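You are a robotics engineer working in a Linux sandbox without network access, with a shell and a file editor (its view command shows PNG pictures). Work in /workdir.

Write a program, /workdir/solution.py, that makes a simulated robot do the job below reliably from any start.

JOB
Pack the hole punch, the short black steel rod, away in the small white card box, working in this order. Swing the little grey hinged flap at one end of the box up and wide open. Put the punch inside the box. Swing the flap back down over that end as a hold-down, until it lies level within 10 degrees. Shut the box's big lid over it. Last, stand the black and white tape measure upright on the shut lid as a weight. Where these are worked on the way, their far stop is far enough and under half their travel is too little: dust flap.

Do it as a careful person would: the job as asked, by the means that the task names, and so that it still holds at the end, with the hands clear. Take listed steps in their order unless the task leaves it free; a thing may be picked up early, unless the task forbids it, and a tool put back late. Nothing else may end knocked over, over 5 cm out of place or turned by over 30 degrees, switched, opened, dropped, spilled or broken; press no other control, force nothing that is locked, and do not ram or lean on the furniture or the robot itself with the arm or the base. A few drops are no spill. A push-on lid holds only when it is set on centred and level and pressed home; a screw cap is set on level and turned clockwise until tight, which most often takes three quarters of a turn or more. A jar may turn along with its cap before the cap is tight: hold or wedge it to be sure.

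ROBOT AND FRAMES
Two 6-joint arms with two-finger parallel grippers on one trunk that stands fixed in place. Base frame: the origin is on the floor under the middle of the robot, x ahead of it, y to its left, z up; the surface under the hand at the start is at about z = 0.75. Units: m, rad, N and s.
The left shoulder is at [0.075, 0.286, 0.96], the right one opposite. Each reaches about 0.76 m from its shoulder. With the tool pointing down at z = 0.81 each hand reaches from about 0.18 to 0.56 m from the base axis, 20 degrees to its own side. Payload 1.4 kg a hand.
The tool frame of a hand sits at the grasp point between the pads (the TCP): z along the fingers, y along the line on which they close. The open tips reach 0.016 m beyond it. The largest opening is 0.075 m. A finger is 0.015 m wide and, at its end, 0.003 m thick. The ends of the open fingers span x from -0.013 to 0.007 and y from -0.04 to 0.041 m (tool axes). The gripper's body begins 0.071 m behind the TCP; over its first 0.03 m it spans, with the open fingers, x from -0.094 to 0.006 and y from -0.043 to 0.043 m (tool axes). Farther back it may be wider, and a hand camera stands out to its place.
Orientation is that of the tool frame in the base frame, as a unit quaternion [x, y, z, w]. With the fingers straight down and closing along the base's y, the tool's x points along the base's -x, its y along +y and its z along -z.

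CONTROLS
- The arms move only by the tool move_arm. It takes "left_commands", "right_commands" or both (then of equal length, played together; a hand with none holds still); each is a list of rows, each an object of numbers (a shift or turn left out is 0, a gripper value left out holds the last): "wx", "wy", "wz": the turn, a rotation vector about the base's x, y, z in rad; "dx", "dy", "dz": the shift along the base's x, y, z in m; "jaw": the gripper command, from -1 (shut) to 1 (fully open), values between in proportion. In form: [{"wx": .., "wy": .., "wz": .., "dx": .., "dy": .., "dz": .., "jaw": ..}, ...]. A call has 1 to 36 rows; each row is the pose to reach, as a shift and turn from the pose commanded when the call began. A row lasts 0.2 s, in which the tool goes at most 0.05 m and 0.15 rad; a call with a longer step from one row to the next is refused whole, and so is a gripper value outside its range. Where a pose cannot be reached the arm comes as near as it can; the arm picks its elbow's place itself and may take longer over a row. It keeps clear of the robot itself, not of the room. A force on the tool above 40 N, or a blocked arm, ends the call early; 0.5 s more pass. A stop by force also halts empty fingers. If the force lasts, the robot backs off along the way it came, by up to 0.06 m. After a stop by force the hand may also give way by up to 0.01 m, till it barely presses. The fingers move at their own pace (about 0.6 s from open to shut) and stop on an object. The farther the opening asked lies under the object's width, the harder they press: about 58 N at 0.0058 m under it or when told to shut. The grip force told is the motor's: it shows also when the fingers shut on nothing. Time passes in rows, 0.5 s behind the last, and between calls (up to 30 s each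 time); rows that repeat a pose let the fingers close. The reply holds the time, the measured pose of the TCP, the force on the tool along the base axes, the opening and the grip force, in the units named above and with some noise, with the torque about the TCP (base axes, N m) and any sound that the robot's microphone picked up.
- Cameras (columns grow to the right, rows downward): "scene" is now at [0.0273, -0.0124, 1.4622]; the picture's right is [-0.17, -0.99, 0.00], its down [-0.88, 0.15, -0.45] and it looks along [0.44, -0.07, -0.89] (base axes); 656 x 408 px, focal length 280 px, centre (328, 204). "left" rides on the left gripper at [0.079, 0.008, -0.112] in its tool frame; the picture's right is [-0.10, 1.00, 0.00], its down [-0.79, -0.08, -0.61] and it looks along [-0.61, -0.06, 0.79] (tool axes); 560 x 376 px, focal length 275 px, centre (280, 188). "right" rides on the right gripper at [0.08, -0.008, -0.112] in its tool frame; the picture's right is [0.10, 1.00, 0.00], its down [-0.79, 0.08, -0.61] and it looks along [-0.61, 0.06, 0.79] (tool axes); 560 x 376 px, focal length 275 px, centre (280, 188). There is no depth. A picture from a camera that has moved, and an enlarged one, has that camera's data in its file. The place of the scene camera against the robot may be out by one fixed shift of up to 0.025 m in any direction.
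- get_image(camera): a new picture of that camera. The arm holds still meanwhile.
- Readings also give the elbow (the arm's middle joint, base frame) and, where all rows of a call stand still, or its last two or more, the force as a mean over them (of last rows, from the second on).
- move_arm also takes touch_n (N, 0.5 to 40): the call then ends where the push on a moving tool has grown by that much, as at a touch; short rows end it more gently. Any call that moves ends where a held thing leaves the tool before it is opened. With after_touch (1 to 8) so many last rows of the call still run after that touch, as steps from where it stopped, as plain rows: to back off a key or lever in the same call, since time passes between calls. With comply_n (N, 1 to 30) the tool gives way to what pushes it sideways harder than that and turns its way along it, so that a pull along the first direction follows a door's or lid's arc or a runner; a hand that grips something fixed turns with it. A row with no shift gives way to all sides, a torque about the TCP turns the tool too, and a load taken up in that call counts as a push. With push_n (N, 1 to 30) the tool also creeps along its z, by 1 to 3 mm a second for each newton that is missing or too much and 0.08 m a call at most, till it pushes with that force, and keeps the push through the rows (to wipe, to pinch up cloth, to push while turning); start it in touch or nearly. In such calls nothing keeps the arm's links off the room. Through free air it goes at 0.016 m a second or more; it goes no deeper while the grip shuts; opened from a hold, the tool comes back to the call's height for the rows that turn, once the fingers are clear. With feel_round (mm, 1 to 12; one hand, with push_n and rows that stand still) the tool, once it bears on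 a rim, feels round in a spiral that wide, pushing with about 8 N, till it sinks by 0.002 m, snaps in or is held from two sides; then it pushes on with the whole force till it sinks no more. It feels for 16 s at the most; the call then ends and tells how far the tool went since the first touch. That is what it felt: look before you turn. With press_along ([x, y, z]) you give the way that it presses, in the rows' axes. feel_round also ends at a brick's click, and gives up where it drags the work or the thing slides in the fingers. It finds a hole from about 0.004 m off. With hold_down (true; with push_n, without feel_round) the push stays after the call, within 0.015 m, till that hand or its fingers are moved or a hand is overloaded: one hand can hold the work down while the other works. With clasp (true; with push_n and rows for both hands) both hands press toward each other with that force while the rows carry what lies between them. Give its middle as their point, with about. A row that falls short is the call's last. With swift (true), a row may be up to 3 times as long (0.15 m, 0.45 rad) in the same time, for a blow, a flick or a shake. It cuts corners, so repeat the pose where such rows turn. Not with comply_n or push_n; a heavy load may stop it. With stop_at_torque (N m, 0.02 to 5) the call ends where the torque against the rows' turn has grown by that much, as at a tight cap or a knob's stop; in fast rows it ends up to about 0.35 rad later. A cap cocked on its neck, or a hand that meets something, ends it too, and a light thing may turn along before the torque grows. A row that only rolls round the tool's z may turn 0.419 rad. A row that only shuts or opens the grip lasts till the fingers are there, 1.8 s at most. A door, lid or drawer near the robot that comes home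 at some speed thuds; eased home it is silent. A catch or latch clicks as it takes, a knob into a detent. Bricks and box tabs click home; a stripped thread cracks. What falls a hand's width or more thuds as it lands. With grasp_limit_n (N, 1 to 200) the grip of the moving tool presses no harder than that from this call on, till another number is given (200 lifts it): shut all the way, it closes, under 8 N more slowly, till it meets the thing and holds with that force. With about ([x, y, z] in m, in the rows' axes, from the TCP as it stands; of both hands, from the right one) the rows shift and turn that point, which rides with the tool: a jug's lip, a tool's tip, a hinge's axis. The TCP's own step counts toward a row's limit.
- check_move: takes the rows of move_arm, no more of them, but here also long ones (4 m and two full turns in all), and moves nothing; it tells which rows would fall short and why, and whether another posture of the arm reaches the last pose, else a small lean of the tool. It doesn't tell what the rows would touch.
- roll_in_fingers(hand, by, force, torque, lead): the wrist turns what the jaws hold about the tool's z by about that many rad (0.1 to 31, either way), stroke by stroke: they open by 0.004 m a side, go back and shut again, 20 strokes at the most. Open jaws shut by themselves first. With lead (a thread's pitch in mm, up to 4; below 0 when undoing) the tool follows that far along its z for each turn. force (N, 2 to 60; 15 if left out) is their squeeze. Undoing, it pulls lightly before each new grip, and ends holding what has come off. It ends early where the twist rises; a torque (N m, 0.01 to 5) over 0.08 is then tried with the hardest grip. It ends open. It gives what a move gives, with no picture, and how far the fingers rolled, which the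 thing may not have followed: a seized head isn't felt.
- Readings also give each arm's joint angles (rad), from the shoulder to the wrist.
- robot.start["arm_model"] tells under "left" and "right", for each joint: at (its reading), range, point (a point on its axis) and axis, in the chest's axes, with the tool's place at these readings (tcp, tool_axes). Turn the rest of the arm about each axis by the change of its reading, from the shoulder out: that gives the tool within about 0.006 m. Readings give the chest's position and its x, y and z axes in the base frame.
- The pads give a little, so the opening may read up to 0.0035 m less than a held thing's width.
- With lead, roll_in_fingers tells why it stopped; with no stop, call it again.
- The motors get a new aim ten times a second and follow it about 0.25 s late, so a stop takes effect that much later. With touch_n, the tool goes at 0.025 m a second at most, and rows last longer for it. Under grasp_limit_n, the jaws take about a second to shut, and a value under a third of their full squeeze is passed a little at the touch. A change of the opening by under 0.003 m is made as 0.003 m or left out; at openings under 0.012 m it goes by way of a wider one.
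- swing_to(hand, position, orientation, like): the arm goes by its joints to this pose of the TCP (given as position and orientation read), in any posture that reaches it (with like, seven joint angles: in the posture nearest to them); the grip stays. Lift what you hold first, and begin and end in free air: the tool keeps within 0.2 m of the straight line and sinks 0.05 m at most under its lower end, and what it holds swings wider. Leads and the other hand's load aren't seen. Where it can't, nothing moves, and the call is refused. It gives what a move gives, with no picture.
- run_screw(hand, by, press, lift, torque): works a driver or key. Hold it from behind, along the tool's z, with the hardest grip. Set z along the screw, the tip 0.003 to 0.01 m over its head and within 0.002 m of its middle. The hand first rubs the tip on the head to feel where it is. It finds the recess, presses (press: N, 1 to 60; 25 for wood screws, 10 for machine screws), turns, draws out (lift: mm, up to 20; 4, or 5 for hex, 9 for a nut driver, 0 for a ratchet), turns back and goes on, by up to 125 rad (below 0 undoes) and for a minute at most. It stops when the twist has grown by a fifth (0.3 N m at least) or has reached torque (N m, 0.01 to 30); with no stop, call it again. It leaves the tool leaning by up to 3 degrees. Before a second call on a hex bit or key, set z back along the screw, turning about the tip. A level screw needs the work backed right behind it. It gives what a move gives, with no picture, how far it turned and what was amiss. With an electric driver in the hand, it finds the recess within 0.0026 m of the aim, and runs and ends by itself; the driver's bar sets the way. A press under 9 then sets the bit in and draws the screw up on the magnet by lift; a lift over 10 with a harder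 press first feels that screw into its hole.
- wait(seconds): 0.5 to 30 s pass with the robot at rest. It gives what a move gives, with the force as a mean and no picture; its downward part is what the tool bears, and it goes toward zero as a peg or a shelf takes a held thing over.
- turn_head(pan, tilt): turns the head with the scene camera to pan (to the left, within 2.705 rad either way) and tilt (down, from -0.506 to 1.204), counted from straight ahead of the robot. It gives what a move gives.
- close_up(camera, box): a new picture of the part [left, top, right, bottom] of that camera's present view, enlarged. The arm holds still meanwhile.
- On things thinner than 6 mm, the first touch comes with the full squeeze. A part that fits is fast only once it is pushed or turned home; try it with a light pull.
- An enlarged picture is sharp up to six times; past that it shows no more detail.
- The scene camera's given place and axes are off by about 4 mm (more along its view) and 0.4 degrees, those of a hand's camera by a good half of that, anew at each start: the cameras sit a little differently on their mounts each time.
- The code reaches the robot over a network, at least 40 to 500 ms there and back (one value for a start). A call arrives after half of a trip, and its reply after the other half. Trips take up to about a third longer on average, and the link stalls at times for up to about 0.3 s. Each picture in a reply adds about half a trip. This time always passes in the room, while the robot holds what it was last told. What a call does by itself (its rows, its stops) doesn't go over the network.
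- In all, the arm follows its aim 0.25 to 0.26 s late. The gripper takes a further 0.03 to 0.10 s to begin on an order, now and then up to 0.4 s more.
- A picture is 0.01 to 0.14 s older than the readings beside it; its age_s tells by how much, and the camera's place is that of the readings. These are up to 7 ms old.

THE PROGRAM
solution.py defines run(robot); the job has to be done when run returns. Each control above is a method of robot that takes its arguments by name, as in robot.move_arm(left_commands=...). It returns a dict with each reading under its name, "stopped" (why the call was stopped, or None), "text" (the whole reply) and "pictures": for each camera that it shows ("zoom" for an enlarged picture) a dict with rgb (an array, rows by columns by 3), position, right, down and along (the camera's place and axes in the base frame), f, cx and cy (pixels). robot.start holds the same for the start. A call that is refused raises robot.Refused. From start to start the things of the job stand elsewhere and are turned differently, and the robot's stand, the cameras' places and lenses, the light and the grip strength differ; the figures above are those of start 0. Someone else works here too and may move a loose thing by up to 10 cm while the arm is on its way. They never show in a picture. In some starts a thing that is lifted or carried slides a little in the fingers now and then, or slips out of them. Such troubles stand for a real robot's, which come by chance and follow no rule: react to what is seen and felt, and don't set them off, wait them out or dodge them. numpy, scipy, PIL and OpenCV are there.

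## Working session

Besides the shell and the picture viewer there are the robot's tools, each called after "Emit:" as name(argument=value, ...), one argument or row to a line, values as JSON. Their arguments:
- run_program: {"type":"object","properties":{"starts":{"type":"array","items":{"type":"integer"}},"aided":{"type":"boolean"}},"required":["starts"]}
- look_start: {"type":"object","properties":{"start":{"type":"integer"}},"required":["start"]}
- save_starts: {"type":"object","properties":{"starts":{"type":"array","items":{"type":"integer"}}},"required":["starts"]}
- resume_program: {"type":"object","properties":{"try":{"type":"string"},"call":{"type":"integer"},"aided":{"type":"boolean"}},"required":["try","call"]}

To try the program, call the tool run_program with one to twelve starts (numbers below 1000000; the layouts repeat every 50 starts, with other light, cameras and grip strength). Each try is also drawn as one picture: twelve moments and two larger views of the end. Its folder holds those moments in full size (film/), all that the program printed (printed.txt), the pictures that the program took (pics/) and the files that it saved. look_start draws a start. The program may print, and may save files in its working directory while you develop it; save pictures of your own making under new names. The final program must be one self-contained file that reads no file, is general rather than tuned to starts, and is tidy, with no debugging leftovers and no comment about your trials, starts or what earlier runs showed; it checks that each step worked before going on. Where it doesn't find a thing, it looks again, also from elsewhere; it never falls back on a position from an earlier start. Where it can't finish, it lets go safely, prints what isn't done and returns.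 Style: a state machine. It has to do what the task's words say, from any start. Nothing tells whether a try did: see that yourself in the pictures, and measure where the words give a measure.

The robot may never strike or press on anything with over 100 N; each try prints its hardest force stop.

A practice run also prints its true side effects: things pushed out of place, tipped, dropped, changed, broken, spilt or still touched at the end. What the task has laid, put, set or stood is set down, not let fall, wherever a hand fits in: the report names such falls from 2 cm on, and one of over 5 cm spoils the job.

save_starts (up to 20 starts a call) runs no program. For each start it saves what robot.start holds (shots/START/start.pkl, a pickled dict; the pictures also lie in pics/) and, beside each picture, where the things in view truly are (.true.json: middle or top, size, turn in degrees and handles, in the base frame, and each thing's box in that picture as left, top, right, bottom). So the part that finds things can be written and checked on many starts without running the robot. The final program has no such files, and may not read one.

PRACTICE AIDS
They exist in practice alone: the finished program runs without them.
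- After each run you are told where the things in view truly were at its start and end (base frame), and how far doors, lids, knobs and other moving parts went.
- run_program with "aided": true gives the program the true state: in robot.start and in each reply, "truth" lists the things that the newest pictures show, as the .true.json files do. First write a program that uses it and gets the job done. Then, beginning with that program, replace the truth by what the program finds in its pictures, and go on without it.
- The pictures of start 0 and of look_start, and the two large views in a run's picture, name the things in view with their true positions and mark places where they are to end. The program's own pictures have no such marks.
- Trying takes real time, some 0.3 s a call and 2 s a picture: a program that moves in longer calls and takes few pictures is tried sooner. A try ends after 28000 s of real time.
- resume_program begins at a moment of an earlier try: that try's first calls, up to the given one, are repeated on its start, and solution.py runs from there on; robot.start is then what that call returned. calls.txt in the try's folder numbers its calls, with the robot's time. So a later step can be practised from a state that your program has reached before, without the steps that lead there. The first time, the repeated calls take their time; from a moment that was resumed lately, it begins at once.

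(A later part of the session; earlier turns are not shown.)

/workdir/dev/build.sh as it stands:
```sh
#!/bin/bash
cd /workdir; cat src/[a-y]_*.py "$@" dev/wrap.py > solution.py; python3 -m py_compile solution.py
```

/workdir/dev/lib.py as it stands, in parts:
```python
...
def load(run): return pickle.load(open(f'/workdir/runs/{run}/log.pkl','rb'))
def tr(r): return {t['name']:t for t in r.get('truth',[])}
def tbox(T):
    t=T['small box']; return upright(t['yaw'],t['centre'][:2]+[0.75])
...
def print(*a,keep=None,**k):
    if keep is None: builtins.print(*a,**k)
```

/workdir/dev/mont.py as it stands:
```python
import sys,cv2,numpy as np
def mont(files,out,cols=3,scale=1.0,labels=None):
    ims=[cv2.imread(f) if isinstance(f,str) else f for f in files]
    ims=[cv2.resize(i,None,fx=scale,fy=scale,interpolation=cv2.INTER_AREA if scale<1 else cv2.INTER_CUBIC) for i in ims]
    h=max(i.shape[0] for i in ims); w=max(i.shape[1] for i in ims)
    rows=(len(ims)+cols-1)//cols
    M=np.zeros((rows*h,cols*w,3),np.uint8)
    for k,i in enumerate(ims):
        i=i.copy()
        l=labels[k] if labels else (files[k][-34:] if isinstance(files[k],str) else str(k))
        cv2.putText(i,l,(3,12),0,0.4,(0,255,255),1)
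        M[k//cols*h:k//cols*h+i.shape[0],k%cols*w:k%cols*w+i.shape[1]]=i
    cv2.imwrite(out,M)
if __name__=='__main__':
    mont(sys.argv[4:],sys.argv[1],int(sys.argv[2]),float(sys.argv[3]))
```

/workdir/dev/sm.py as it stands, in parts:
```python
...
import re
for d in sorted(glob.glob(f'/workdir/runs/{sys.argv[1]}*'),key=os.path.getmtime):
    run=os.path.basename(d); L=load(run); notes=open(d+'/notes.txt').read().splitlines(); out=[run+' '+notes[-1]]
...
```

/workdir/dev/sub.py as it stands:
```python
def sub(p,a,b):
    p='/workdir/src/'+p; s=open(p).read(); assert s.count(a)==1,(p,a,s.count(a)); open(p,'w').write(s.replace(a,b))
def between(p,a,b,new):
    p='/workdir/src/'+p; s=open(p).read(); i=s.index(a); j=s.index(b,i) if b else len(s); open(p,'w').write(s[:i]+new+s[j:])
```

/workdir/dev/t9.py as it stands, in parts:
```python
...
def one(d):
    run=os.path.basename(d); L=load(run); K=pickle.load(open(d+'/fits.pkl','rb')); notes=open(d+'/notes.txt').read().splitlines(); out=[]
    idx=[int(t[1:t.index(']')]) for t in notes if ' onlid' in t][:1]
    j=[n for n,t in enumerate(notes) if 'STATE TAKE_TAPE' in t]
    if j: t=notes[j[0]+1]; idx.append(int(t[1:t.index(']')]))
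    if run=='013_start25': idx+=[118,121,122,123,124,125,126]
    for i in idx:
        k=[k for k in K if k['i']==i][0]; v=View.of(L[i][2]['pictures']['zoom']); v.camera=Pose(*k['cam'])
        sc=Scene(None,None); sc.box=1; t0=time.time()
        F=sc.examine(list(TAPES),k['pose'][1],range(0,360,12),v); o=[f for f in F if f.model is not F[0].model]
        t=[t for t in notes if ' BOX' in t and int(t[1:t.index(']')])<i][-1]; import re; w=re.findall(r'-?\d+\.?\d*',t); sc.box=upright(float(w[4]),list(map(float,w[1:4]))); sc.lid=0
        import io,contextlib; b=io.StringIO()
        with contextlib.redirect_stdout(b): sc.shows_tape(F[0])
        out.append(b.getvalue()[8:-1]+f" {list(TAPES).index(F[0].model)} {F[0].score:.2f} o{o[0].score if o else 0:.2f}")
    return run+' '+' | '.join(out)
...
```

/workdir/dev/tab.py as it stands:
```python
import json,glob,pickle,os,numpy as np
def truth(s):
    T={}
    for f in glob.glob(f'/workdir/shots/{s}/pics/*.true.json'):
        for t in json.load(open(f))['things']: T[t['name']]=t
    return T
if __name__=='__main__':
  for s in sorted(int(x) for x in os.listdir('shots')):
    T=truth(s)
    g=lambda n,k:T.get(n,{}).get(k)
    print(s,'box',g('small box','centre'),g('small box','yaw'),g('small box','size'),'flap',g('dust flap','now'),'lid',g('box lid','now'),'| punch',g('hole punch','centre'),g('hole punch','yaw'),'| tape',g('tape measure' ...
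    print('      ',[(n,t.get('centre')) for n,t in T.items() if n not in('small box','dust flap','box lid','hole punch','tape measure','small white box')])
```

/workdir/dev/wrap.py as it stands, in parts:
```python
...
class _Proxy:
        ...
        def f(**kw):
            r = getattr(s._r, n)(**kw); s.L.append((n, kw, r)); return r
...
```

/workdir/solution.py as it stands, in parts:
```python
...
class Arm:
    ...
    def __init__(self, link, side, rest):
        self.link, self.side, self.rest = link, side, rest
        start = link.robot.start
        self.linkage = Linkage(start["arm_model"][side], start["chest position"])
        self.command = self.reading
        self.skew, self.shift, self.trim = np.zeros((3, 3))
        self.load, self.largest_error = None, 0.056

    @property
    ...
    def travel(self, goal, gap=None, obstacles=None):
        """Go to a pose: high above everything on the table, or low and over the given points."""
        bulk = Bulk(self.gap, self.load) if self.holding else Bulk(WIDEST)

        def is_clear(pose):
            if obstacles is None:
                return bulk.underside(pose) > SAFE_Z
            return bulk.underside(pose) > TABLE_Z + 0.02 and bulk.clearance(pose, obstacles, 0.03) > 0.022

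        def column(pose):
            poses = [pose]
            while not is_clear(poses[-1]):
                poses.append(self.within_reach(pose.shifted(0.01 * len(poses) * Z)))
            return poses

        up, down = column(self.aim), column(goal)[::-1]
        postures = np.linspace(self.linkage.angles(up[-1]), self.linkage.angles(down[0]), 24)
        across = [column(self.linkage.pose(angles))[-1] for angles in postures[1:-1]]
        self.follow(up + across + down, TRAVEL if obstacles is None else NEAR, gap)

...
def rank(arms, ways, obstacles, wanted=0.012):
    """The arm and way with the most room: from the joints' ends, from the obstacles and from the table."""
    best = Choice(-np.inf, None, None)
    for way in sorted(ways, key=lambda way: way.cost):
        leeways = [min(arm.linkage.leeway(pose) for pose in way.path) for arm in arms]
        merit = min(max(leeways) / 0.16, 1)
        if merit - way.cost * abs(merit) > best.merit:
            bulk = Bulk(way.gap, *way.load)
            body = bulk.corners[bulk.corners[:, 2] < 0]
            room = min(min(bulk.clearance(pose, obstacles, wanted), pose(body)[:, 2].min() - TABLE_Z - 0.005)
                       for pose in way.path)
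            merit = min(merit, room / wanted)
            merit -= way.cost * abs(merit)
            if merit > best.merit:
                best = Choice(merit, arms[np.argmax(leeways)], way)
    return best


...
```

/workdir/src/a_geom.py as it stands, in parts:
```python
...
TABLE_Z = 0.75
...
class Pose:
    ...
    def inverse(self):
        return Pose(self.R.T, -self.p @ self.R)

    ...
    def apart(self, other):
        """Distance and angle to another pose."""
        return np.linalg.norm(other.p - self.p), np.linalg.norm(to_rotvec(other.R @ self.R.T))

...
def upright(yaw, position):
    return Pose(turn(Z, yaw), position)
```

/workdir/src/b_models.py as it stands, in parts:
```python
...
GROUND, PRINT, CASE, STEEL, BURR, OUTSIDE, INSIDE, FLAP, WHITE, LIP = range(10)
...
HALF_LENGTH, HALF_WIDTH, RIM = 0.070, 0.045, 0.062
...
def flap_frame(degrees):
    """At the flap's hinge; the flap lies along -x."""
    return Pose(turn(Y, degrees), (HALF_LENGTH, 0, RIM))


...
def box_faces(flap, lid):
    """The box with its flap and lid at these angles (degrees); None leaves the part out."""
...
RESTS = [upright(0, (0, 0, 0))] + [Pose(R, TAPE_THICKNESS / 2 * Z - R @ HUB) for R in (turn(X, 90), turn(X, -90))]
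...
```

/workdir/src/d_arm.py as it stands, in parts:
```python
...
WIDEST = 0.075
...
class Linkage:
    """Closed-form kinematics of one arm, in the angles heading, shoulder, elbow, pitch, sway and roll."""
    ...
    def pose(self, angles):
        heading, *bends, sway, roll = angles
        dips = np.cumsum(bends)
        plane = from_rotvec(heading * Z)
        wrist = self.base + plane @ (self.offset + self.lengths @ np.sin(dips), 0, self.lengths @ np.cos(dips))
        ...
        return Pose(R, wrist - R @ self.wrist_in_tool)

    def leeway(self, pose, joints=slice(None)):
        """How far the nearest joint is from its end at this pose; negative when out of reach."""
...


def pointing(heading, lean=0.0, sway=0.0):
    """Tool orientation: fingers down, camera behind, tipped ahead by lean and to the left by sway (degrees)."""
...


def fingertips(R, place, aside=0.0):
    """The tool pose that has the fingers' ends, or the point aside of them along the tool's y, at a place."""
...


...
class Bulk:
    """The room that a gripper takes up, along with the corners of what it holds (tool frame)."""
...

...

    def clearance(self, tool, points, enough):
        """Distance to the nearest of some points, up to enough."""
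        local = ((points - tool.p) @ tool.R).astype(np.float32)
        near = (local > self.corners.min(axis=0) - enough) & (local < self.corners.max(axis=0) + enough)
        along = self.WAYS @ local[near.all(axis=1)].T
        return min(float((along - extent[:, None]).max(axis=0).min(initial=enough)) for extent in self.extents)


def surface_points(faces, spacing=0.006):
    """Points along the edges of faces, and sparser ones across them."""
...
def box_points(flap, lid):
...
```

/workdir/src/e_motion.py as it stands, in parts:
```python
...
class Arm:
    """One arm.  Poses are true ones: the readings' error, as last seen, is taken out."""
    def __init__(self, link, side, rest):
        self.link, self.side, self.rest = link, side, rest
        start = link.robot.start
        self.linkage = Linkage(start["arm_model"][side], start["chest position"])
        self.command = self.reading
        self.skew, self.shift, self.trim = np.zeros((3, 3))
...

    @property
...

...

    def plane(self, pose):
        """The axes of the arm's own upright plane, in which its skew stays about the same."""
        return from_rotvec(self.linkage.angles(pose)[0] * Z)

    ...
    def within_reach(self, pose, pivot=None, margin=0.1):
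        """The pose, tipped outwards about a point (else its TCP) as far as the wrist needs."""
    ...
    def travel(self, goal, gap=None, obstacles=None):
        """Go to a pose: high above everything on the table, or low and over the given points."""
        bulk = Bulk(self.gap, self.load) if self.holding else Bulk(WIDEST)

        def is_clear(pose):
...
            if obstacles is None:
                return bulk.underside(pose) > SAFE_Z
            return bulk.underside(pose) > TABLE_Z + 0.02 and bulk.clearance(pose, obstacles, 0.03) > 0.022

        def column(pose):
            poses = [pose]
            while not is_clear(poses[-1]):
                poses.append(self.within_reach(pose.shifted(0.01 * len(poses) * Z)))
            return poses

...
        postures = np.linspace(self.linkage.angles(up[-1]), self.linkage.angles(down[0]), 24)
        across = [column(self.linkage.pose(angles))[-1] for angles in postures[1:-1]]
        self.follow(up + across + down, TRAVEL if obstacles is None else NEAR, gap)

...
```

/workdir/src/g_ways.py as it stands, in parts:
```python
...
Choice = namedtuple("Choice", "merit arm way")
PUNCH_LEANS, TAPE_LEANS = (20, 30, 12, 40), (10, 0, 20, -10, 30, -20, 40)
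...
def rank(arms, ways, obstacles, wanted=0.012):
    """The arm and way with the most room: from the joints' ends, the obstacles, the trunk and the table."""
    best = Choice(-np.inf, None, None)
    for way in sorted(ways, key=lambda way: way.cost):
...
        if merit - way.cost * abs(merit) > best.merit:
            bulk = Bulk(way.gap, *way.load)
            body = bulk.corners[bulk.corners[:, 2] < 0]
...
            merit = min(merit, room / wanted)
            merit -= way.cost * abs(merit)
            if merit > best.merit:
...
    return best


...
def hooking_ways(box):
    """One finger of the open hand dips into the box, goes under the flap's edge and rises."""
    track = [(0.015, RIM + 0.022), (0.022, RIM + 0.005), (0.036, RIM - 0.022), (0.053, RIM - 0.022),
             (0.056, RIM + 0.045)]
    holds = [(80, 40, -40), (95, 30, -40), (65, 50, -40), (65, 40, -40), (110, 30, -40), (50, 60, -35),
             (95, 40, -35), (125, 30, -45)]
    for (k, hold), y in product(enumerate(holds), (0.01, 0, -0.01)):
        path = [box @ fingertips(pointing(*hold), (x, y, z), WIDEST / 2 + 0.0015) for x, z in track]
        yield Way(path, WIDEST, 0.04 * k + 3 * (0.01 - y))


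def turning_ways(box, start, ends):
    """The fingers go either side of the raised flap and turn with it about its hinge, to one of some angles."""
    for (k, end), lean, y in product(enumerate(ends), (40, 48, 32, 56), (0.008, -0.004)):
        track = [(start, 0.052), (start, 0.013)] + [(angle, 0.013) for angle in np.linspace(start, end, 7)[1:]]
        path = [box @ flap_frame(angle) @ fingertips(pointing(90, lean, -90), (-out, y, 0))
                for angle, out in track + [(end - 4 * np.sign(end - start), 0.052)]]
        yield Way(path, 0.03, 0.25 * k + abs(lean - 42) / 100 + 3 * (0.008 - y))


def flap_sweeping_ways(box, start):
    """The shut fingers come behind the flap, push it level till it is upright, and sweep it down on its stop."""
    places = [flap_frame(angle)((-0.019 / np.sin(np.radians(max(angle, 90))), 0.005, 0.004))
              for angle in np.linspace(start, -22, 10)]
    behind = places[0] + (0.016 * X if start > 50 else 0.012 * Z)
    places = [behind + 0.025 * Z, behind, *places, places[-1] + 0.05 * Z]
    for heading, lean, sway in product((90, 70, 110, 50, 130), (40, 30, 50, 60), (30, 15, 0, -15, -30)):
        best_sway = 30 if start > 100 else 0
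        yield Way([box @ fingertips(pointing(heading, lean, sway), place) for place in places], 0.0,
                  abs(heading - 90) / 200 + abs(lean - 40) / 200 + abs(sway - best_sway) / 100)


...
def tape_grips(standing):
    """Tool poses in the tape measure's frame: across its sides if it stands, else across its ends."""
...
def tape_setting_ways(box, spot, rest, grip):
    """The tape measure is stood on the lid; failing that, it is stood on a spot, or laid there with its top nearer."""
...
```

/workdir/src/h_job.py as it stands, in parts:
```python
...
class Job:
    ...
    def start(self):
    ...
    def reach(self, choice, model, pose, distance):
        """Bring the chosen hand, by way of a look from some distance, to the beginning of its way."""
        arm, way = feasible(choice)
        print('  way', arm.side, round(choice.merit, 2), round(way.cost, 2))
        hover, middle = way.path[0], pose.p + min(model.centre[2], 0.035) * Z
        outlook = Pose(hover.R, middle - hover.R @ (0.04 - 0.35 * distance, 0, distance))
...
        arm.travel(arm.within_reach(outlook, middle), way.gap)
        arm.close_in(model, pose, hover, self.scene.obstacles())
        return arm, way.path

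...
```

```bash
cd /workdir/dev && python3 - <<'E'
from sub import *
sub('d_arm.py','''    def clearance(self, tool, points, enough):''','''    def trunk_clearance(self, tool):
        """About the distance to the robot's own crossbeam and to the shoulder posts that stand on it."""
        x, y, z = tool(self.corners).T
        beam = np.maximum(x - 0.170, z - 0.856)
        posts = np.maximum(np.hypot(x - 0.06, np.abs(y) - 0.3) - 0.062, z - 0.976)
        return min(beam.min(), posts.min())

    def clearance(self, tool, points, enough):''')
sub('e_motion.py','''        def is_clear(pose):
            if obstacles is None:
''','''        def is_clear(pose):
            if bulk.trunk_clearance(pose) < 0.015:
                return False
            if obstacles is None:
''')
sub('e_motion.py','''        up, down = column(self.aim), column(goal)[::-1]
''','''        up, down = column(self.aim), [pose for pose in column(goal)[::-1] if bulk.trunk_clearance(pose) > 0.005]
''')
sub('e_motion.py','''        self.load, self.largest_error = None, 0.056
''','''        self.load, self.largest_error, self.tried = None, 0.056, []
''')
sub('e_motion.py','''    def plane(self, pose):''','''    def ease(self, path):
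        """Up to 1 for a path well within reach; less for one that this arm has tried before."""
        repeats = sum(np.less(path[0].apart(pose), (0.025, 0.2)).all() for pose in self.tried)
        return min(min(self.linkage.leeway(pose) for pose in path) / 0.16, 1) * 0.8 ** repeats

    def plane(self, pose):''')
between('g_ways.py','''        leeways = [min(''','''    return best''','''        eases = [arm.ease(way.path) for arm in arms]
        merit = max(eases)
        if merit - way.cost * abs(merit) > best.merit:
            bulk = Bulk(way.gap, *way.load)
            body = bulk.corners[bulk.corners[:, 2] < 0]
            room = min(min(bulk.clearance(pose, obstacles, wanted), 0.4 * bulk.trunk_clearance(pose),
                           pose(body)[:, 2].min() - TABLE_Z - 0.005) for pose in way.path)
            merit = min(merit, room / wanted)
            merit -= way.cost * abs(merit)
            if merit > best.merit:
                best = Choice(merit, arms[np.argmax(eases)], way)
''')
sub('g_ways.py','from the obstacles and from the table.','the obstacles, the trunk and the table.')
sub('h_job.py','''        arm.travel(arm.within_reach(outlook, middle), way.gap)
''','''        arm.tried.append(hover)
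        arm.travel(arm.within_reach(outlook, middle), way.gap)
''')
E
cat t7.py
```

```text
from lib import *
from tab import truth
from multiprocessing import Pool
class A:
    def __init__(s,st,side): s.linkage=Linkage(st['arm_model'][side],st['chest position']); s.side=side
TP=surface_points(tape_faces())
def one(n):
    s=n%38; rng=np.random.default_rng(n)
    st=pickle.load(open(f'/workdir/shots/{s}/start.pkl','rb')); T=truth(s); arms=[A(st,'left'),A(st,'right')]
    box=tbox(T); tape=ttape(T) if 'tape measure' in T else None
    punch=upright(T['hole punch']['yaw']+90,T['hole punch']['centre']); what='-'
    def mv(p):
        while True:
            q=upright(p.yaw+rng.uniform(-15,15),p.p+turn(Z,rng.uniform(0,360))@X*rng.uniform(0.05,0.1))
            if all(np.linalg.norm((q.p-o.p)[:2])>0.15 for o in (box,tape,punch) if o is not None and o is not p): return q
    if 38<=n<114: box=mv(box); what='B'
    elif n>=114: punch=mv(punch); tape=tape and mv(tape); what='PT'
    tp=tape(TP) if tape else np.zeros((0,3))
    ob=lambda f,l: np.vstack([box(box_points(f,l)),tp])
    t0=time.time(); f=lambda c:f'{c.arm.side[0]}{c.merit:5.2f}/{c.way.cost:.2f}'
    o=[rank(arms,hooking_ways(box),ob(None,110),0.008),rank(arms,turning_ways(box,62,(130,112,95)),ob(None,110),0.008),rank(arms,flap_sweeping_ways(box,130),ob(None,110),0.008),rank(arms,lid_sweeping_ways(box,110),tp,0.008)]
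    def pair(tk,ly,leans,o1,o2):
        R=[(rank([a],tk(l),o1),rank([a],ly(l),o2),l) for l in leans for a in arms]
        p,q,l=max(R,key=lambda r:round(min(r[0].merit,r[1].merit),1))
        return min(p.merit,q.merit),f'{l} {f(p)} {f(q)} ({max(r[0].merit for r in R):.1f} {max(r[1].merit for r in R):.1f})'
    a=pair(lambda l:punch_taking_ways(punch,l),lambda l:punch_laying_ways(box,l),PUNCH_LEANS,ob(130,110),ob(130,110))
    b=pair(lambda l:tape_taking_ways(tape,l),lambda l:tape_standing_ways(box,l),TAPE_LEANS,box(box_points(None,0)),box(box_points(None,0))) if tape else (1,'')
    ms=[c.merit for c in o]+[a[0],b[0]]
    return ms,' '.join(map(str,(n,what,box.p[:2].round(2),round(box.yaw),*map(f,o),'|',punch.p[:2].round(2),round(punch.yaw),a[1],'|',tape and tape.p[:2].round(2),tape and round(tape.yaw),b[1],round(time.time()-t0))))
if __name__=='__main__':
    ns=eval(sys.argv[1]); R=Pool(2).map(one,ns)
    for ms,t in R:
        if min(ms)<float(sys.argv[2]): print(t)
    M=np.array([r[0] for r in R]); print('infeasible',(M<=0).sum(0),'low',(M<0.3).sum(0),len(M))
```

```bash
cd /workdir/dev && python3 - <<'E'
s=open('t7.py').read()
s=s.replace("s.side=side\n","s.side=side; s.tried=[]\n    ease=Arm.ease\n")
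s=s.replace("lambda l:tape_standing_ways(box,l),TAPE_LEANS","lambda l:tape_setting_ways(box,tape.p,RESTS[0],l),tape_grips(True)")
s=s.replace("f'{l} {f(p)}","f'{l if isinstance(l,int) else 0} {f(p)}")
open('t7.py','w').write(s)
E
time python3 t7.py "range(152)" 0.3 | cut -c1-250
```

```text
42 B [0.58 0.12] -80 l 1.00/0.00 l 0.61/0.39 r 0.90/0.10 l 0.57/0.42 | [ 0.43 -0.23] 90 30 r 1.00/0.00 r 0.06/0.52 (1.0 0.4) | [0.44 0.23] -88 0 l 1.00/0.00 l 1.00/0.00 (1.0 1.0) 6
45 B [0.3  0.01] -71 l 0.32/0.16 r-0.09/0.10 r 0.56/0.30 l 0.98/0.02 | [ 0.33 -0.18] 90 20 r 1.00/0.00 r 0.70/0.30 (1.0 0.7) | [0.38 0.29] 110 0 l 1.00/0.00 l 1.00/0.00 (1.0 1.0) 7
48 B [ 0.26 -0.09] -84 l-0.80/0.04 r-0.11/0.35 r 0.15/0.35 r 0.98/0.02 | [ 0.33 -0.28] 90 20 r 1.00/0.00 r 0.70/0.30 (1.0 0.7) | [0.39 0.25] -174 0 l 1.00/0.00 l 1.00/0.00 (1.0 1.0) 7
52 B [ 0.3  -0.07] -93 l-0.23/0.28 r-0.11/0.35 r 0.27/0.15 r 0.98/0.02 | [ 0.38 -0.23] 90 20 r 1.00/0.00 r 0.70/0.30 (1.0 0.7) | [0.4  0.31] 161 0 l 1.00/0.00 l 1.00/0.00 (1.0 1.0) 7
65 B [0.35 0.13] -107 l 0.80/0.20 l 0.28/0.35 l 0.66/0.20 l 0.98/0.02 | [ 0.38 -0.23] 90 20 r 1.00/0.00 r 0.67/0.00 (1.0 0.7) | [0.41 0.31] -43 0 l 1.00/0.00 l 1.00/0.00 (1.0 1.0) 7
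80 B [0.55 0.07] -79 l 1.00/0.00 r 0.90/0.10 r 0.90/0.10 l 0.59/0.41 | [ 0.43 -0.23] 90 30 r 1.00/0.00 r 0.06/0.52 (1.0 0.6) | [0.44 0.23] -88 0 l 1.00/0.00 l 1.00/0.00 (1.0 1.0) 6
81 B [0.31 0.11] -96 r-0.23/0.28 l-0.11/0.35 l 0.44/0.55 l 0.98/0.02 | [ 0.38 -0.18] 90 20 r 1.00/0.00 r 0.67/0.00 (1.0 0.7) | [0.41 0.3 ] -179 0 l 1.00/0.00 l 1.00/0.00 (1.0 1.0) 7
102 B [ 0.34 -0.02] -146 l 1.00/0.00 l 0.27/0.60 l 0.72/0.20 r 0.98/0.02 | [ 0.38 -0.18] 90 20 r 0.65/0.00 r 0.70/0.30 (1.0 0.7) | [0.47 0.28] 117 0 l 1.00/0.00 l 1.00/0.00 (1.0 1.0) 7
infeasible [3 4 0 0 0 0] low [3 6 2 0 2 0] 152
real	8m2.908s
user	15m36.384s
sys	0m0.557s
```

```bash
cd /workdir/dev && cat > t11.py <<'E'
from lib import *
from tab import truth
from multiprocessing import Pool
class A:
    def __init__(s,st,side): s.linkage=Linkage(st['arm_model'][side],st['chest position']); s.side=side; s.tried=[]
    ease=Arm.ease
st=pickle.load(open(f'/workdir/shots/0/start.pkl','rb')); arms=[A(st,'left'),A(st,'right')]
W={'h':hooking_ways,'t':lambda b:turning_ways(b,62,(130,112,95)),'s':lambda b:flap_sweeping_ways(b,128)}
def one(a):
    k,x,y,yaw=a; box=upright(yaw,(x,y,0.75))
    return rank(arms,W[k](box),box(box_points(None,110)),0.008).merit
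if __name__=='__main__':
    if len(sys.argv)>2: print(sorted((round(tbox(truth(s)).p[0]*1000),round(tbox(truth(s)).yaw)) for s in range(38)))
    xs,ys,yaws=(0.27,0.29,0.31,0.33),(-0.1,0.02,0.14),(-160,-135,-110,-90,-70,-45,-30)
    for k in sys.argv[1]:
        R=np.array(Pool(2).map(one,list(product(k,xs,ys,yaws)))).reshape(len(xs),len(ys),-1); print(k)
        for x,r in zip(xs,R): print(x,' | '.join(' '.join(f'{v:4.1f}' for v in q) for q in r))
E
time python3 t11.py hts 1
```

```text
[(318, -81), (343, -34), (352, -104), (371, -122), (372, -96), (375, -61), (377, -52), (381, -99), (381, -46), (381, -42), (383, -107), (383, -73), (385, -52), (385, -37), (386, -79), (387, -49), (395, -45), (402, -128), (410, -86), (410, -74), (414, -90), (415, -136), (417, -93), (424, -162), (428, -86), (441, -108), (447, -78), (448, -120), (451, -39), (452, -81), (463, -130), (473, -83), (474, -103), (475, -93), (481, -94), (483, -90), (496, -86), (523, -78)]
h
0.27 -0.3 -0.4 -0.8 -0.8 -0.2  0.4  1.0 | -0.3 -0.4 -0.8 -0.8 -0.2  0.4  1.0 | -0.3 -0.4 -0.8 -0.8 -0.2  0.4  1.0
0.29  0.6  0.4 -0.4 -0.5  0.3  0.7  1.0 |  0.6  0.4 -0.4 -0.5  0.3  0.7  1.0 |  0.6  0.4 -0.4 -0.5  0.3  0.7  1.0
0.31  1.0  0.8 -0.4  0.1  0.4  1.0  1.0 |  1.0  0.8 -0.4  0.1  0.4  1.0  1.0 |  1.0  0.5 -0.4  0.1  0.4  1.0  1.0
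0.33  1.0  0.9  0.4  0.4  0.6  1.0  1.0 |  1.0  0.9  0.4  0.4  0.6  1.0  1.0 |  1.0  0.9  0.4  0.4  0.6  1.0  1.0
t
0.27  0.1 -0.1 -0.1 -0.1 -0.1  0.6  0.9 |  0.1 -0.1 -0.1 -0.1 -0.1  0.6  1.0 |  0.1 -0.1 -0.1 -0.1 -0.1  0.6  1.0
0.29  0.2  0.1 -0.1 -0.1 -0.1  0.9  1.0 |  0.2  0.1 -0.1 -0.1 -0.1  0.9  1.0 |  0.2  0.1 -0.1 -0.1 -0.1  0.9  1.0
0.31  0.3  0.2 -0.1 -0.1  0.6  1.0  1.0 |  0.3  0.2 -0.1 -0.1  0.6  1.0  1.0 |  0.3  0.2 -0.1 -0.1  0.6  1.0  1.0
0.33  0.5  0.3  0.2  0.5  0.9  1.0  1.0 |  0.5  0.3  0.2  0.5  0.9  1.0  1.0 |  0.5  0.3  0.2  0.5  0.8  1.0  1.0
s
0.27  0.0  0.4  0.1  0.1  0.4  0.9  0.9 |  0.0  0.4  0.1  0.1  0.4  0.9  0.9 |  0.0  0.4  0.1  0.1  0.4  0.9  0.9
0.29  0.5  0.5  0.3  0.1  0.6  0.9  0.9 |  0.5  0.5  0.3  0.1  0.6  0.9  0.9 |  0.5  0.5  0.3  0.1  0.6  0.9  0.9
0.31  0.6  0.6  0.5  0.4  0.9  0.9  0.9 |  0.6  0.6  0.5  0.4  0.9  0.9  0.9 |  0.6  0.6  0.5  0.4  0.9  0.9  0.9
0.33  0.8  0.7  0.6  0.6  0.9  0.9  0.9 |  0.8  0.7  0.6  0.6  0.9  0.9  0.9 |  0.7  0.7  0.6  0.6  0.9  0.9  0.9
real	0m15.102s
user	0m27.178s
sys	0m0.217s
```

```bash
cd /workdir/dev && cat > t12.py <<'E'
from t11 import *
track = [(0.015, RIM + 0.022), (0.022, RIM + 0.005), (0.036, RIM - 0.022), (0.053, RIM - 0.022),(0.056, RIM + 0.045)]
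B=Bulk(WIDEST); P=box_points(None,110)
boxes=[upright(yaw,(x,y,0.75)) for x,y,yaw in product((0.27,0.29,0.31),(-0.1,0.02,0.14),(-135,-110,-90,-70))]
def hook(a):
    hold,y=a[:3],a[3]; R=pointing(*hold)
    tilt=np.degrees(np.arctan2(R[0,2],-R[2,2]))
    if tilt<36: return None
    path=[fingertips(R,(x,y,z),WIDEST/2+0.0015) for x,z in track]
    c=min(B.clearance(p,P,0.012) for p in path)
    if c<0.004: return None
    m=np.array([min(max(ar.ease([b@p for p in path]) for ar in arms),min(B.trunk_clearance(b@p) for p in path)*50,c/0.008) for b in boxes])
    return a,round(tilt),round(c*1000,1),m
def turnw(a):
    lean,y,head=a; B=Bulk(0.03)
    tk=[(62,0.052),(62,0.013)]+[(an,0.013) for an in np.linspace(62,130,7)[1:]]+[(126,0.052)]
    path=[flap_frame(an)@fingertips(pointing(head,lean,-90 if head==90 else 90),(-o,y,0)) for an,o in tk]
    c=min(B.clearance(p,P,0.012) for p in path)
    m=np.array([min(max(ar.ease([b@p for p in path]) for ar in arms),min(B.trunk_clearance(b@p) for p in path)*50) for b in boxes])
    return a,round(c*1000,1),[round(B.clearance(p,P,0.012)*1000) for p in path],m.reshape(3,3,4).min(1).round(1).tolist()
if __name__=='__main__':
    R=[r for r in Pool(2).map(hook,list(product(range(20,171,15),range(0,71,10),range(-65,-9,10),(0.01,0,-0.01)))) if r]
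    for h in [(80, 40, -40), (95, 30, -40), (65, 50, -40), (65, 40, -40), (110, 30, -40), (50, 60, -35),(95, 40, -35), (125, 30, -45)]: r=hook((*h,0.01)); print(h,r and r[1:3])
    best=np.zeros(len(boxes))
    for _ in range(5):
        R.sort(key=lambda r:-np.maximum(best,r[3]).sum())
        for r in R[:3]: print(r[:3],np.maximum(best,r[3]).mean().round(2),r[3].reshape(3,3,4).min(1).round(1).tolist())
        best=np.maximum(best,R[0][3]); print()
    for a in product((32,24,16,8,0,-10),(0.008,-0.004,-0.014),(90,)): print(turnw(a))
E
time python3 t12.py
```

```text
(80, 40, -40) (45, 9.3)
(95, 30, -40) (38, 9.6)
(65, 50, -40) (55, 8.2)
(65, 40, -40) None
(110, 30, -40) None
(50, 60, -35) (62, 9.4)
(95, 40, -35) None
(125, 30, -45) None
((20, 40, -15, 0), 42, 10.3) 0.43 [[-0.4, -0.1, -0.1, -1.3], [0.6, 0.7, 0.8, -0.4], [1.0, 1.0, 1.0, 0.1]]
((20, 50, -15, 0), 51, 12.0) 0.37 [[-0.4, -0.2, -0.7, -1.8], [0.6, 0.6, 0.3, -1.4], [1.0, 1.0, 1.0, -0.4]]
((20, 60, -15, 0.01), 61, 7.4) 0.36 [[-0.0, -0.1, -0.6, -2.3], [0.1, 0.9, 0.4, -1.5], [0.0, 0.9, 0.8, -0.7]]

((110, 20, -45, 0.01), 37, 4.0) 0.51 [[0.0, 0.0, 0.0, 0.0], [0.0, 0.0, 0.0, 0.4], [0.1, 0.0, 0.3, 0.5]]
((20, 60, -25, 0), 63, 6.5) 0.47 [[-0.2, 0.1, -1.0, -2.6], [0.4, 0.8, -0.0, -1.7], [0.3, 0.8, 0.8, -0.9]]
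((20, 60, -15, 0.01), 61, 7.4) 0.46 [[-0.0, -0.1, -0.6, -2.3], [0.1, 0.9, 0.4, -1.5], [0.0, 0.9, 0.8, -0.7]]

((20, 60, -15, 0.01), 61, 7.4) 0.54 [[-0.0, -0.1, -0.6, -2.3], [0.1, 0.9, 0.4, -1.5], [0.0, 0.9, 0.8, -0.7]]
((20, 60, -25, 0), 63, 6.5) 0.54 [[-0.2, 0.1, -1.0, -2.6], [0.4, 0.8, -0.0, -1.7], [0.3, 0.8, 0.8, -0.9]]
((35, 60, -25, 0.01), 61, 8.7) 0.53 [[-0.2, -0.8, -2.3, -2.6], [0.8, 0.2, -1.3, -2.3], [0.9, 1.0, -0.3, -1.3]]

((20, 60, -25, 0), 63, 6.5) 0.55 [[-0.2, 0.1, -1.0, -2.6], [0.4, 0.8, -0.0, -1.7], [0.3, 0.8, 0.8, -0.9]]
((35, 60, -25, 0.01), 61, 8.7) 0.55 [[-0.2, -0.8, -2.3, -2.6], [0.8, 0.2, -1.3, -2.3], [0.9, 1.0, -0.3, -1.3]]
((20, 50, -15, 0.01), 51, 5.4) 0.54 [[-0.0, 0.0, -0.2, -1.5], [0.7, 0.7, 0.7, -1.0], [0.7, 0.7, 0.7, -0.2]]

((35, 60, -25, 0.01), 61, 8.7) 0.56 [[-0.2, -0.8, -2.3, -2.6], [0.8, 0.2, -1.3, -2.3], [0.9, 1.0, -0.3, -1.3]]
((20, 50, -15, 0.01), 51, 5.4) 0.55 [[-0.0, 0.0, -0.2, -1.5], [0.7, 0.7, 0.7, -1.0], [0.7, 0.7, 0.7, -0.2]]
((20, 50, -15, 0), 51, 12.0) 0.55 [[-0.4, -0.2, -0.7, -1.8], [0.6, 0.6, 0.3, -1.4], [1.0, 1.0, 1.0, -0.4]]

((32, 0.008, 90), 12.0, [12, 12, 12, 12, 12, 12, 12, 12, 12], [[-1.0, -0.9, -0.6, -0.1], [-0.6, -0.6, -0.6, -0.1], [-0.6, -0.6, -0.2, 0.6]])
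((32, -0.004, 90), 12.0, [12, 12, 12, 12, 12, 12, 12, 12, 12], [[-1.1, -1.2, -0.6, -0.2], [-0.9, -0.6, -0.6, -0.1], [-0.6, -0.6, -0.6, 0.1]])
((32, -0.014, 90), 12.0, [12, 12, 12, 12, 12, 12, 12, 12, 12], [[-1.2, -1.4, -0.9, -0.6], [-1.0, -0.7, -0.6, -0.1], [-0.6, -0.6, -0.6, -0.1]])
((24, 0.008, 90), 5.1, [12, 7, 5, 8, 12, 12, 12, 12, 12], [[-0.7, -0.1, 0.1, 0.0], [-0.4, -0.1, 0.2, -0.3], [-0.1, -0.2, 0.2, -0.9]])
((24, -0.004, 90), 12.0, [12, 12, 12, 12, 12, 12, 12, 12, 12], [[-1.0, -0.6, -0.5, 0.4], [-0.7, -0.1, 0.2, 0.1], [-0.3, -0.1, 0.2, -0.2]])
((24, -0.014, 90), 12.0, [12, 12, 12, 12, 12, 12, 12, 12, 12], [[-1.0, -1.0, -0.9, 0.2], [-0.7, -0.1, -0.0, 0.4], [-0.4, 0.0, 0.2, 0.1]])
((16, 0.008, 90), -6.9, [-1, -5, -6, -7, -3, 1, 12, 12, 12], [[-0.6, -0.2, 0.1, -1.4], [-0.2, -0.3, 0.0, -1.5], [-0.0, -0.5, -0.1, -1.3]])
((16, -0.004, 90), 3.4, [5, 4, 4, 3, 5, 10, 12, 12, 12], [[-0.8, -0.2, 0.1, -1.3], [-0.5, -0.4, 0.1, -1.6], [-0.1, -0.5, -0.0, -1.4]])
((16, -0.014, 90), 12.0, [12, 12, 12, 12, 12, 12, 12, 12, 12], [[-0.9, -0.2, -0.4, -1.3], [-0.6, -0.4, 0.1, -1.6], [-0.2, -0.5, 0.0, -1.5]])
((8, 0.008, 90), -16.3, [-12, -16, -12, -9, -12, -7, 8, 12, 12], [[-0.6, -0.4, -0.6, -1.9], [-0.1, -0.6, -0.7, -2.0], [0.1, -0.9, -1.0, -1.9]])
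((8, -0.004, 90), -8.2, [-7, -8, -6, -7, -8, -3, 10, 12, 12], [[-0.6, -0.4, -0.5, -1.8], [-0.2, -0.6, -0.6, -2.0], [0.0, -0.9, -0.8, -1.9]])
((8, -0.014, 90), 1.2, [1, 1, 2, 3, 2, 1, 12, 12, 12], [[-0.8, -0.4, -0.4, -1.7], [-0.5, -0.6, -0.5, -2.1], [-0.0, -0.8, -0.7, -2.0]])
((0, 0.008, 90), -15.9, [-12, -16, -16, -14, -11, -14, 2, 12, 12], [[-0.6, -0.7, -1.2, -2.4], [-0.7, -1.0, -1.5, -2.4], [-0.8, -1.3, -2.0, -2.3]])
((0, -0.004, 90), -15.9, [-12, -16, -16, -14, -11, -12, 2, 12, 12], [[-0.6, -0.6, -1.1, -2.2], [-0.4, -0.9, -1.4, -2.5], [-0.4, -1.2, -1.7, -2.4]])
((0, -0.014, 90), -9.5, [-9, -9, -9, -9, -7, -8, 4, 12, 12], [[-0.7, -0.6, -1.0, -2.1], [-0.3, -0.8, -1.2, -2.5], [-0.2, -1.1, -1.5, -2.4]])
((-10, 0.008, 90), -16.3, [-12, -16, -16, -16, -15, -13, -4, 6, 12], [[-0.1, -1.0, -2.2, -3.0], [-0.4, -1.4, -2.8, -3.0], [-0.8, -1.9, -3.2, -2.9]])
((-10, -0.004, 90), -16.5, [-13, -16, -16, -15, -16, -13, -4, 8, 12], [[-0.4, -0.9, -1.9, -2.9], [-0.4, -1.2, -2.4, -3.0], [-0.8, -1.7, -3.2, -2.9]])
((-10, -0.014, 90), -16.1, [-12, -16, -16, -16, -16, -13, -5, 8, 12], [[-0.4, -0.8, -1.7, -2.6], [-0.4, -1.1, -2.1, -3.0], [-0.7, -1.6, -2.7, -3.0]])
real	0m3.174s
user	0m2.955s
sys	0m0.133s
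```

```bash
cd /workdir/dev && python3 - <<'E'
s=open('t12.py').read()
s=s.replace("    if c<0.004: return None\n","    FP=surface_points([f for f in box_faces(0,None) if f[1]==FLAP],0.002); fc=[round(B.clearance(p,FP,0.02)*1000) for p in path[:4]]\n    if c<0.002 or fc[3]<-6: return None\n").replace("return a,round(tilt),","return a,(round(tilt),fc),").replace("if tilt<36","if tilt<30").replace("range(20,171,15),range(0,71,10),range(-65,-9,10)","range(20,171,10),range(0,81,10),range(-70,-9,5)")
s=s[:s.index("    for a in product((32")]
open('t12.py','w').write(s)
E
time python3 t12.py
```

```text
(80, 40, -40) ((45, [20, 13, 13, 0]), 9.3)
(95, 30, -40) ((38, [20, 12, 13, 0]), 9.6)
(65, 50, -40) ((55, [20, 14, 12, -1]), 8.2)
(65, 40, -40) None
(110, 30, -40) None
(50, 60, -35) ((62, [20, 14, 10, -2]), 9.4)
(95, 40, -35) ((31, [20, 12, 11, -3]), 3.5)
(125, 30, -45) None
((20, 40, -10, 0.01), (41, [20, 14, -3, -4]), 9.5) 0.5 [[-0.2, 0.0, 0.0, -1.1], [0.8, 0.8, 1.0, -0.2], [1.0, 1.0, 1.0, 0.4]]
((20, 40, -15, 0), (42, [20, 14, -3, -4]), 10.3) 0.43 [[-0.4, -0.1, -0.1, -1.3], [0.6, 0.7, 0.8, -0.4], [1.0, 1.0, 1.0, 0.1]]
((20, 50, -20, 0), (53, [20, 16, 1, -4]), 7.6) 0.41 [[-0.3, 0.0, -0.5, -1.7], [0.7, 0.9, 0.5, -1.3], [0.9, 0.9, 0.9, -0.3]]

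((100, 20, -35, 0), (31, [20, 13, 11, -2]), 5.4) 0.67 [[0.3, 0.3, 0.3, 0.3], [0.3, 0.3, 0.3, 0.3], [0.3, 0.3, 0.3, 0.7]]
((100, 20, -35, -0.01), (31, [20, 13, 10, -2]), 5.7) 0.65 [[0.3, 0.3, 0.3, 0.3], [0.3, 0.3, 0.3, 0.3], [0.3, 0.3, 0.3, 0.4]]
((110, 10, -45, -0.01), (41, [20, 13, 12, 0]), 2.6) 0.64 [[0.3, 0.3, 0.3, 0.3], [0.3, 0.3, 0.3, 0.3], [0.3, 0.3, 0.3, 0.3]]

((20, 30, -10, 0), (31, [20, 13, -3, -4]), 6.6) 0.69 [[-0.5, -0.2, 0.0, -0.2], [0.3, 0.4, 0.8, -0.2], [0.8, 0.8, 0.8, 0.8]]
((20, 60, -15, 0.01), (61, [20, 16, 3, -4]), 7.4) 0.68 [[-0.0, -0.1, -0.6, -2.3], [0.1, 0.9, 0.4, -1.5], [0.0, 0.9, 0.8, -0.7]]
((20, 30, -10, 0.01), (31, [20, 13, -3, -3]), 3.5) 0.68 [[-0.4, 0.2, 0.4, -0.2], [0.4, 0.4, 0.4, 0.3], [0.4, 0.4, 0.4, 0.4]]

((20, 60, -15, 0.01), (61, [20, 16, 3, -4]), 7.4) 0.69 [[-0.0, -0.1, -0.6, -2.3], [0.1, 0.9, 0.4, -1.5], [0.0, 0.9, 0.8, -0.7]]
((20, 30, -10, 0.01), (31, [20, 13, -3, -3]), 3.5) 0.69 [[-0.4, 0.2, 0.4, -0.2], [0.4, 0.4, 0.4, 0.3], [0.4, 0.4, 0.4, 0.4]]
((110, 20, -45, 0.01), (37, [20, 12, 11, -2]), 4.0) 0.69 [[0.0, 0.0, 0.0, 0.0], [0.0, 0.0, 0.0, 0.4], [0.1, 0.0, 0.3, 0.5]]

((20, 30, -10, 0.01), (31, [20, 13, -3, -3]), 3.5) 0.7 [[-0.4, 0.2, 0.4, -0.2], [0.4, 0.4, 0.4, 0.3], [0.4, 0.4, 0.4, 0.4]]
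((110, 20, -45, 0.01), (37, [20, 12, 11, -2]), 4.0) 0.7 [[0.0, 0.0, 0.0, 0.0], [0.0, 0.0, 0.0, 0.4], [0.1, 0.0, 0.3, 0.5]]
((30, 60, -20, 0.01), (61, [20, 16, 5, -4]), 8.6) 0.69 [[-0.2, -0.2, -1.8, -2.8], [0.8, 0.6, -0.8, -2.1], [1.0, 1.0, 0.2, -1.3]]

real	0m6.924s
user	0m10.760s
sys	0m0.082s
```

```bash
cd /workdir/dev && python3 - <<'E'
from sub import *
between('g_ways.py','    holds = [(80','    for (k, hold)','''    holds = [(80, 40, -40), (95, 30, -40), (65, 50, -40), (50, 60, -35), (100, 20, -35), (30, 60, -20), (20, 50, -15)]
''')
sub('g_ways.py','0.04 * k + 3 * (0.01 - y)','0.06 * k + 3 * (0.01 - y)')
sub('g_ways.py','(40, 48, 32, 56), (0.008, -0.004))','range(16, 57, 4), (0.008, -0.004, -0.014))')
sub('g_ways.py','(40, 30, 50, 60), (30, 15','range(20, 61, 10), (30, 15')
E
python3 t11.py hts; sed -i "s/'s':lambda/'u':lambda b:turning_ways(b,93,(130,112)),'s':lambda/" t11.py; python3 t11.py u
```

```text
h
0.27  0.0  0.3  0.3  0.3  0.3  0.5  0.9 |  0.0  0.3  0.3  0.3  0.3  0.5  0.9 | -0.3  0.3  0.3  0.3  0.3  0.5  0.9
0.29  0.6  0.6  0.4  0.4  0.3  0.6  0.9 |  0.6  0.6  0.4  0.4  0.3  0.6  0.9 |  0.6  0.6  0.4  0.4  0.3  0.6  0.9
0.31  1.0  0.8  0.7  0.6  0.5  0.9  1.0 |  1.0  0.8  0.7  0.6  0.5  0.9  1.0 |  1.0  0.7  0.7  0.6  0.5  0.9  1.0
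0.33  1.0  0.9  0.7  0.7  0.6  1.0  1.0 |  1.0  0.9  0.7  0.7  0.6  1.0  1.0 |  1.0  0.9  0.7  0.6  0.6  1.0  1.0
t
0.27  0.1  0.2  0.4  0.5  0.6  0.7  0.9 |  0.1  0.2  0.5  0.6  0.6  0.7  1.0 |  0.1  0.2  0.5  0.5  0.5  0.7  1.0
0.29  0.2  0.2  0.4  0.5  0.7  0.9  1.0 |  0.2  0.2  0.5  0.6  0.7  0.9  1.0 |  0.2  0.2  0.6  0.5  0.5  0.9  1.0
0.31  0.4  0.4  0.5  0.6  0.7  1.0  1.0 |  0.4  0.4  0.5  0.6  0.7  1.0  1.0 |  0.4  0.4  0.6  0.5  0.6  1.0  1.0
0.33  0.5  0.5  0.5  0.9  0.9  1.0  1.0 |  0.5  0.5  0.5  0.9  0.9  1.0  1.0 |  0.5  0.5  0.6  0.9  0.8  1.0  1.0
s
0.27  0.0  0.4  0.6  0.7  0.7  0.9  0.9 |  0.0  0.4  0.6  0.7  0.7  0.9  0.9 |  0.0  0.4  0.6  0.7  0.7  0.9  0.9
0.29  0.5  0.5  0.7  0.7  0.9  0.9  0.9 |  0.5  0.5  0.7  0.7  0.9  0.9  0.9 |  0.5  0.5  0.7  0.7  0.9  0.9  0.9
0.31  0.6  0.7  0.7  0.7  0.9  0.9  0.9 |  0.6  0.7  0.7  0.7  0.9  0.9  0.9 |  0.6  0.7  0.7  0.7  0.9  0.9  0.9
0.33  0.8  0.7  0.7  0.9  0.9  0.9  0.9 |  0.8  0.7  0.7  0.9  0.9  0.9  0.9 |  0.7  0.7  0.7  0.9  0.9  0.9  0.9
u
0.27 -0.3  0.1  0.4  0.6  0.7  1.0  1.0 | -0.3  0.1  0.6  0.6  0.7  1.0  1.0 | -0.3  0.1  0.6  0.6  0.7  1.0  1.0
0.29  0.1  0.3  0.5  0.6  0.9  1.0  1.0 |  0.1  0.3  0.6  0.6  0.9  1.0  1.0 |  0.1  0.3  0.6  0.6  0.9  1.0  1.0
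0.31  0.3  0.6  0.6  0.6  0.9  1.0  1.0 |  0.3  0.6  0.6  0.6  0.9  1.0  1.0 |  0.3  0.6  0.6  0.6  0.9  1.0  1.0
0.33  0.6  0.6  0.6  0.9  1.0  1.0  1.0 |  0.6  0.6  0.6  0.9  1.0  1.0  1.0 |  0.6  0.6  0.6  0.9  1.0  1.0  1.0
```

```bash
cd /workdir && dev/build.sh && cd dev && python3 -c "
from t11 import *
print([(s,round(tbox(truth(s)).p[0]*1000),round(tbox(truth(s)).yaw)) for s in range(38)])"; cat > ok.py <<'E'
# one line per run: states, setbacks, final truth (aided) 
from lib import *
import re
AB=dict(RAISE_FLAP='R',OPEN_FLAP='O',TAKE_PUNCH='P',LAY_PUNCH='L',LOOK_INSIDE='I',CLOSE_FLAP='C',SHUT_LID='S',TAKE_TAPE='T',STAND_TAPE='U',RECOVER='!',GIVE_UP='X')
for d in sorted(glob.glob(f'/workdir/runs/{sys.argv[1]}*'),key=lambda d:int(d.split('start')[1])):
    run=os.path.basename(d); L=load(run); notes=open(d+'/notes.txt').read().splitlines(); st=''; al=[]; bs=[]; ws=[]; msg=[]
    for t in notes[:-1]:
        w=t.split()[1:]
        if w[0]=='STATE': st+=AB.get(w[1],'')
        elif w[0]=='align': al.append(float(w[-2]))
        elif w[0]=='BOX': bs.append(float(w[-2]))
        elif w[0]=='way' and st[-1]!='U': ws.append(float(w[2]))
        elif t.split(']',1)[1][1]!=' ': msg.append(t[:90])
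    T={}; T0=tr(L[0][2])
    for _,_,r in L: T.update(tr(r))
    s=''
    if T:
        b=tbox(T); s=f"box{np.linalg.norm(b.p-tbox(T0).p)*1000:.0f} punch{(b.inverse()(T['hole punch']['centre'])*1000).round().astype(int).tolist()} f{T['dust flap']['now']} l{T['box lid']['now']} tape{(b.inverse()(T['tape measure']['centre'])*1000).round().astype(int).tolist()} t{T['tape measure'].get('tilt')}"
    print(run,st,f'al{min(al,default=0)} bs{min(bs,default=0)} w{min(ws,default=0)}',s.replace(', ',','),*msg[:4])
E
```

```text
[(0, 424, -162), (1, 375, -61), (2, 385, -37), (3, 481, -94), (4, 496, -86), (5, 381, -99), (6, 386, -79), (7, 383, -73), (8, 448, -120), (9, 381, -42), (10, 318, -81), (11, 428, -86), (12, 383, -107), (13, 483, -90), (14, 372, -96), (15, 402, -128), (16, 473, -83), (17, 395, -45), (18, 352, -104), (19, 451, -39), (20, 452, -81), (21, 377, -52), (22, 385, -52), (23, 410, -74), (24, 474, -103), (25, 463, -130), (26, 415, -136), (27, 417, -93), (28, 441, -108), (29, 447, -78), (30, 381, -46), (31, 387, -49), (32, 343, -34), (33, 523, -78), (34, 410, -86), (35, 475, -93), (36, 414, -90), (37, 371, -122)]
```

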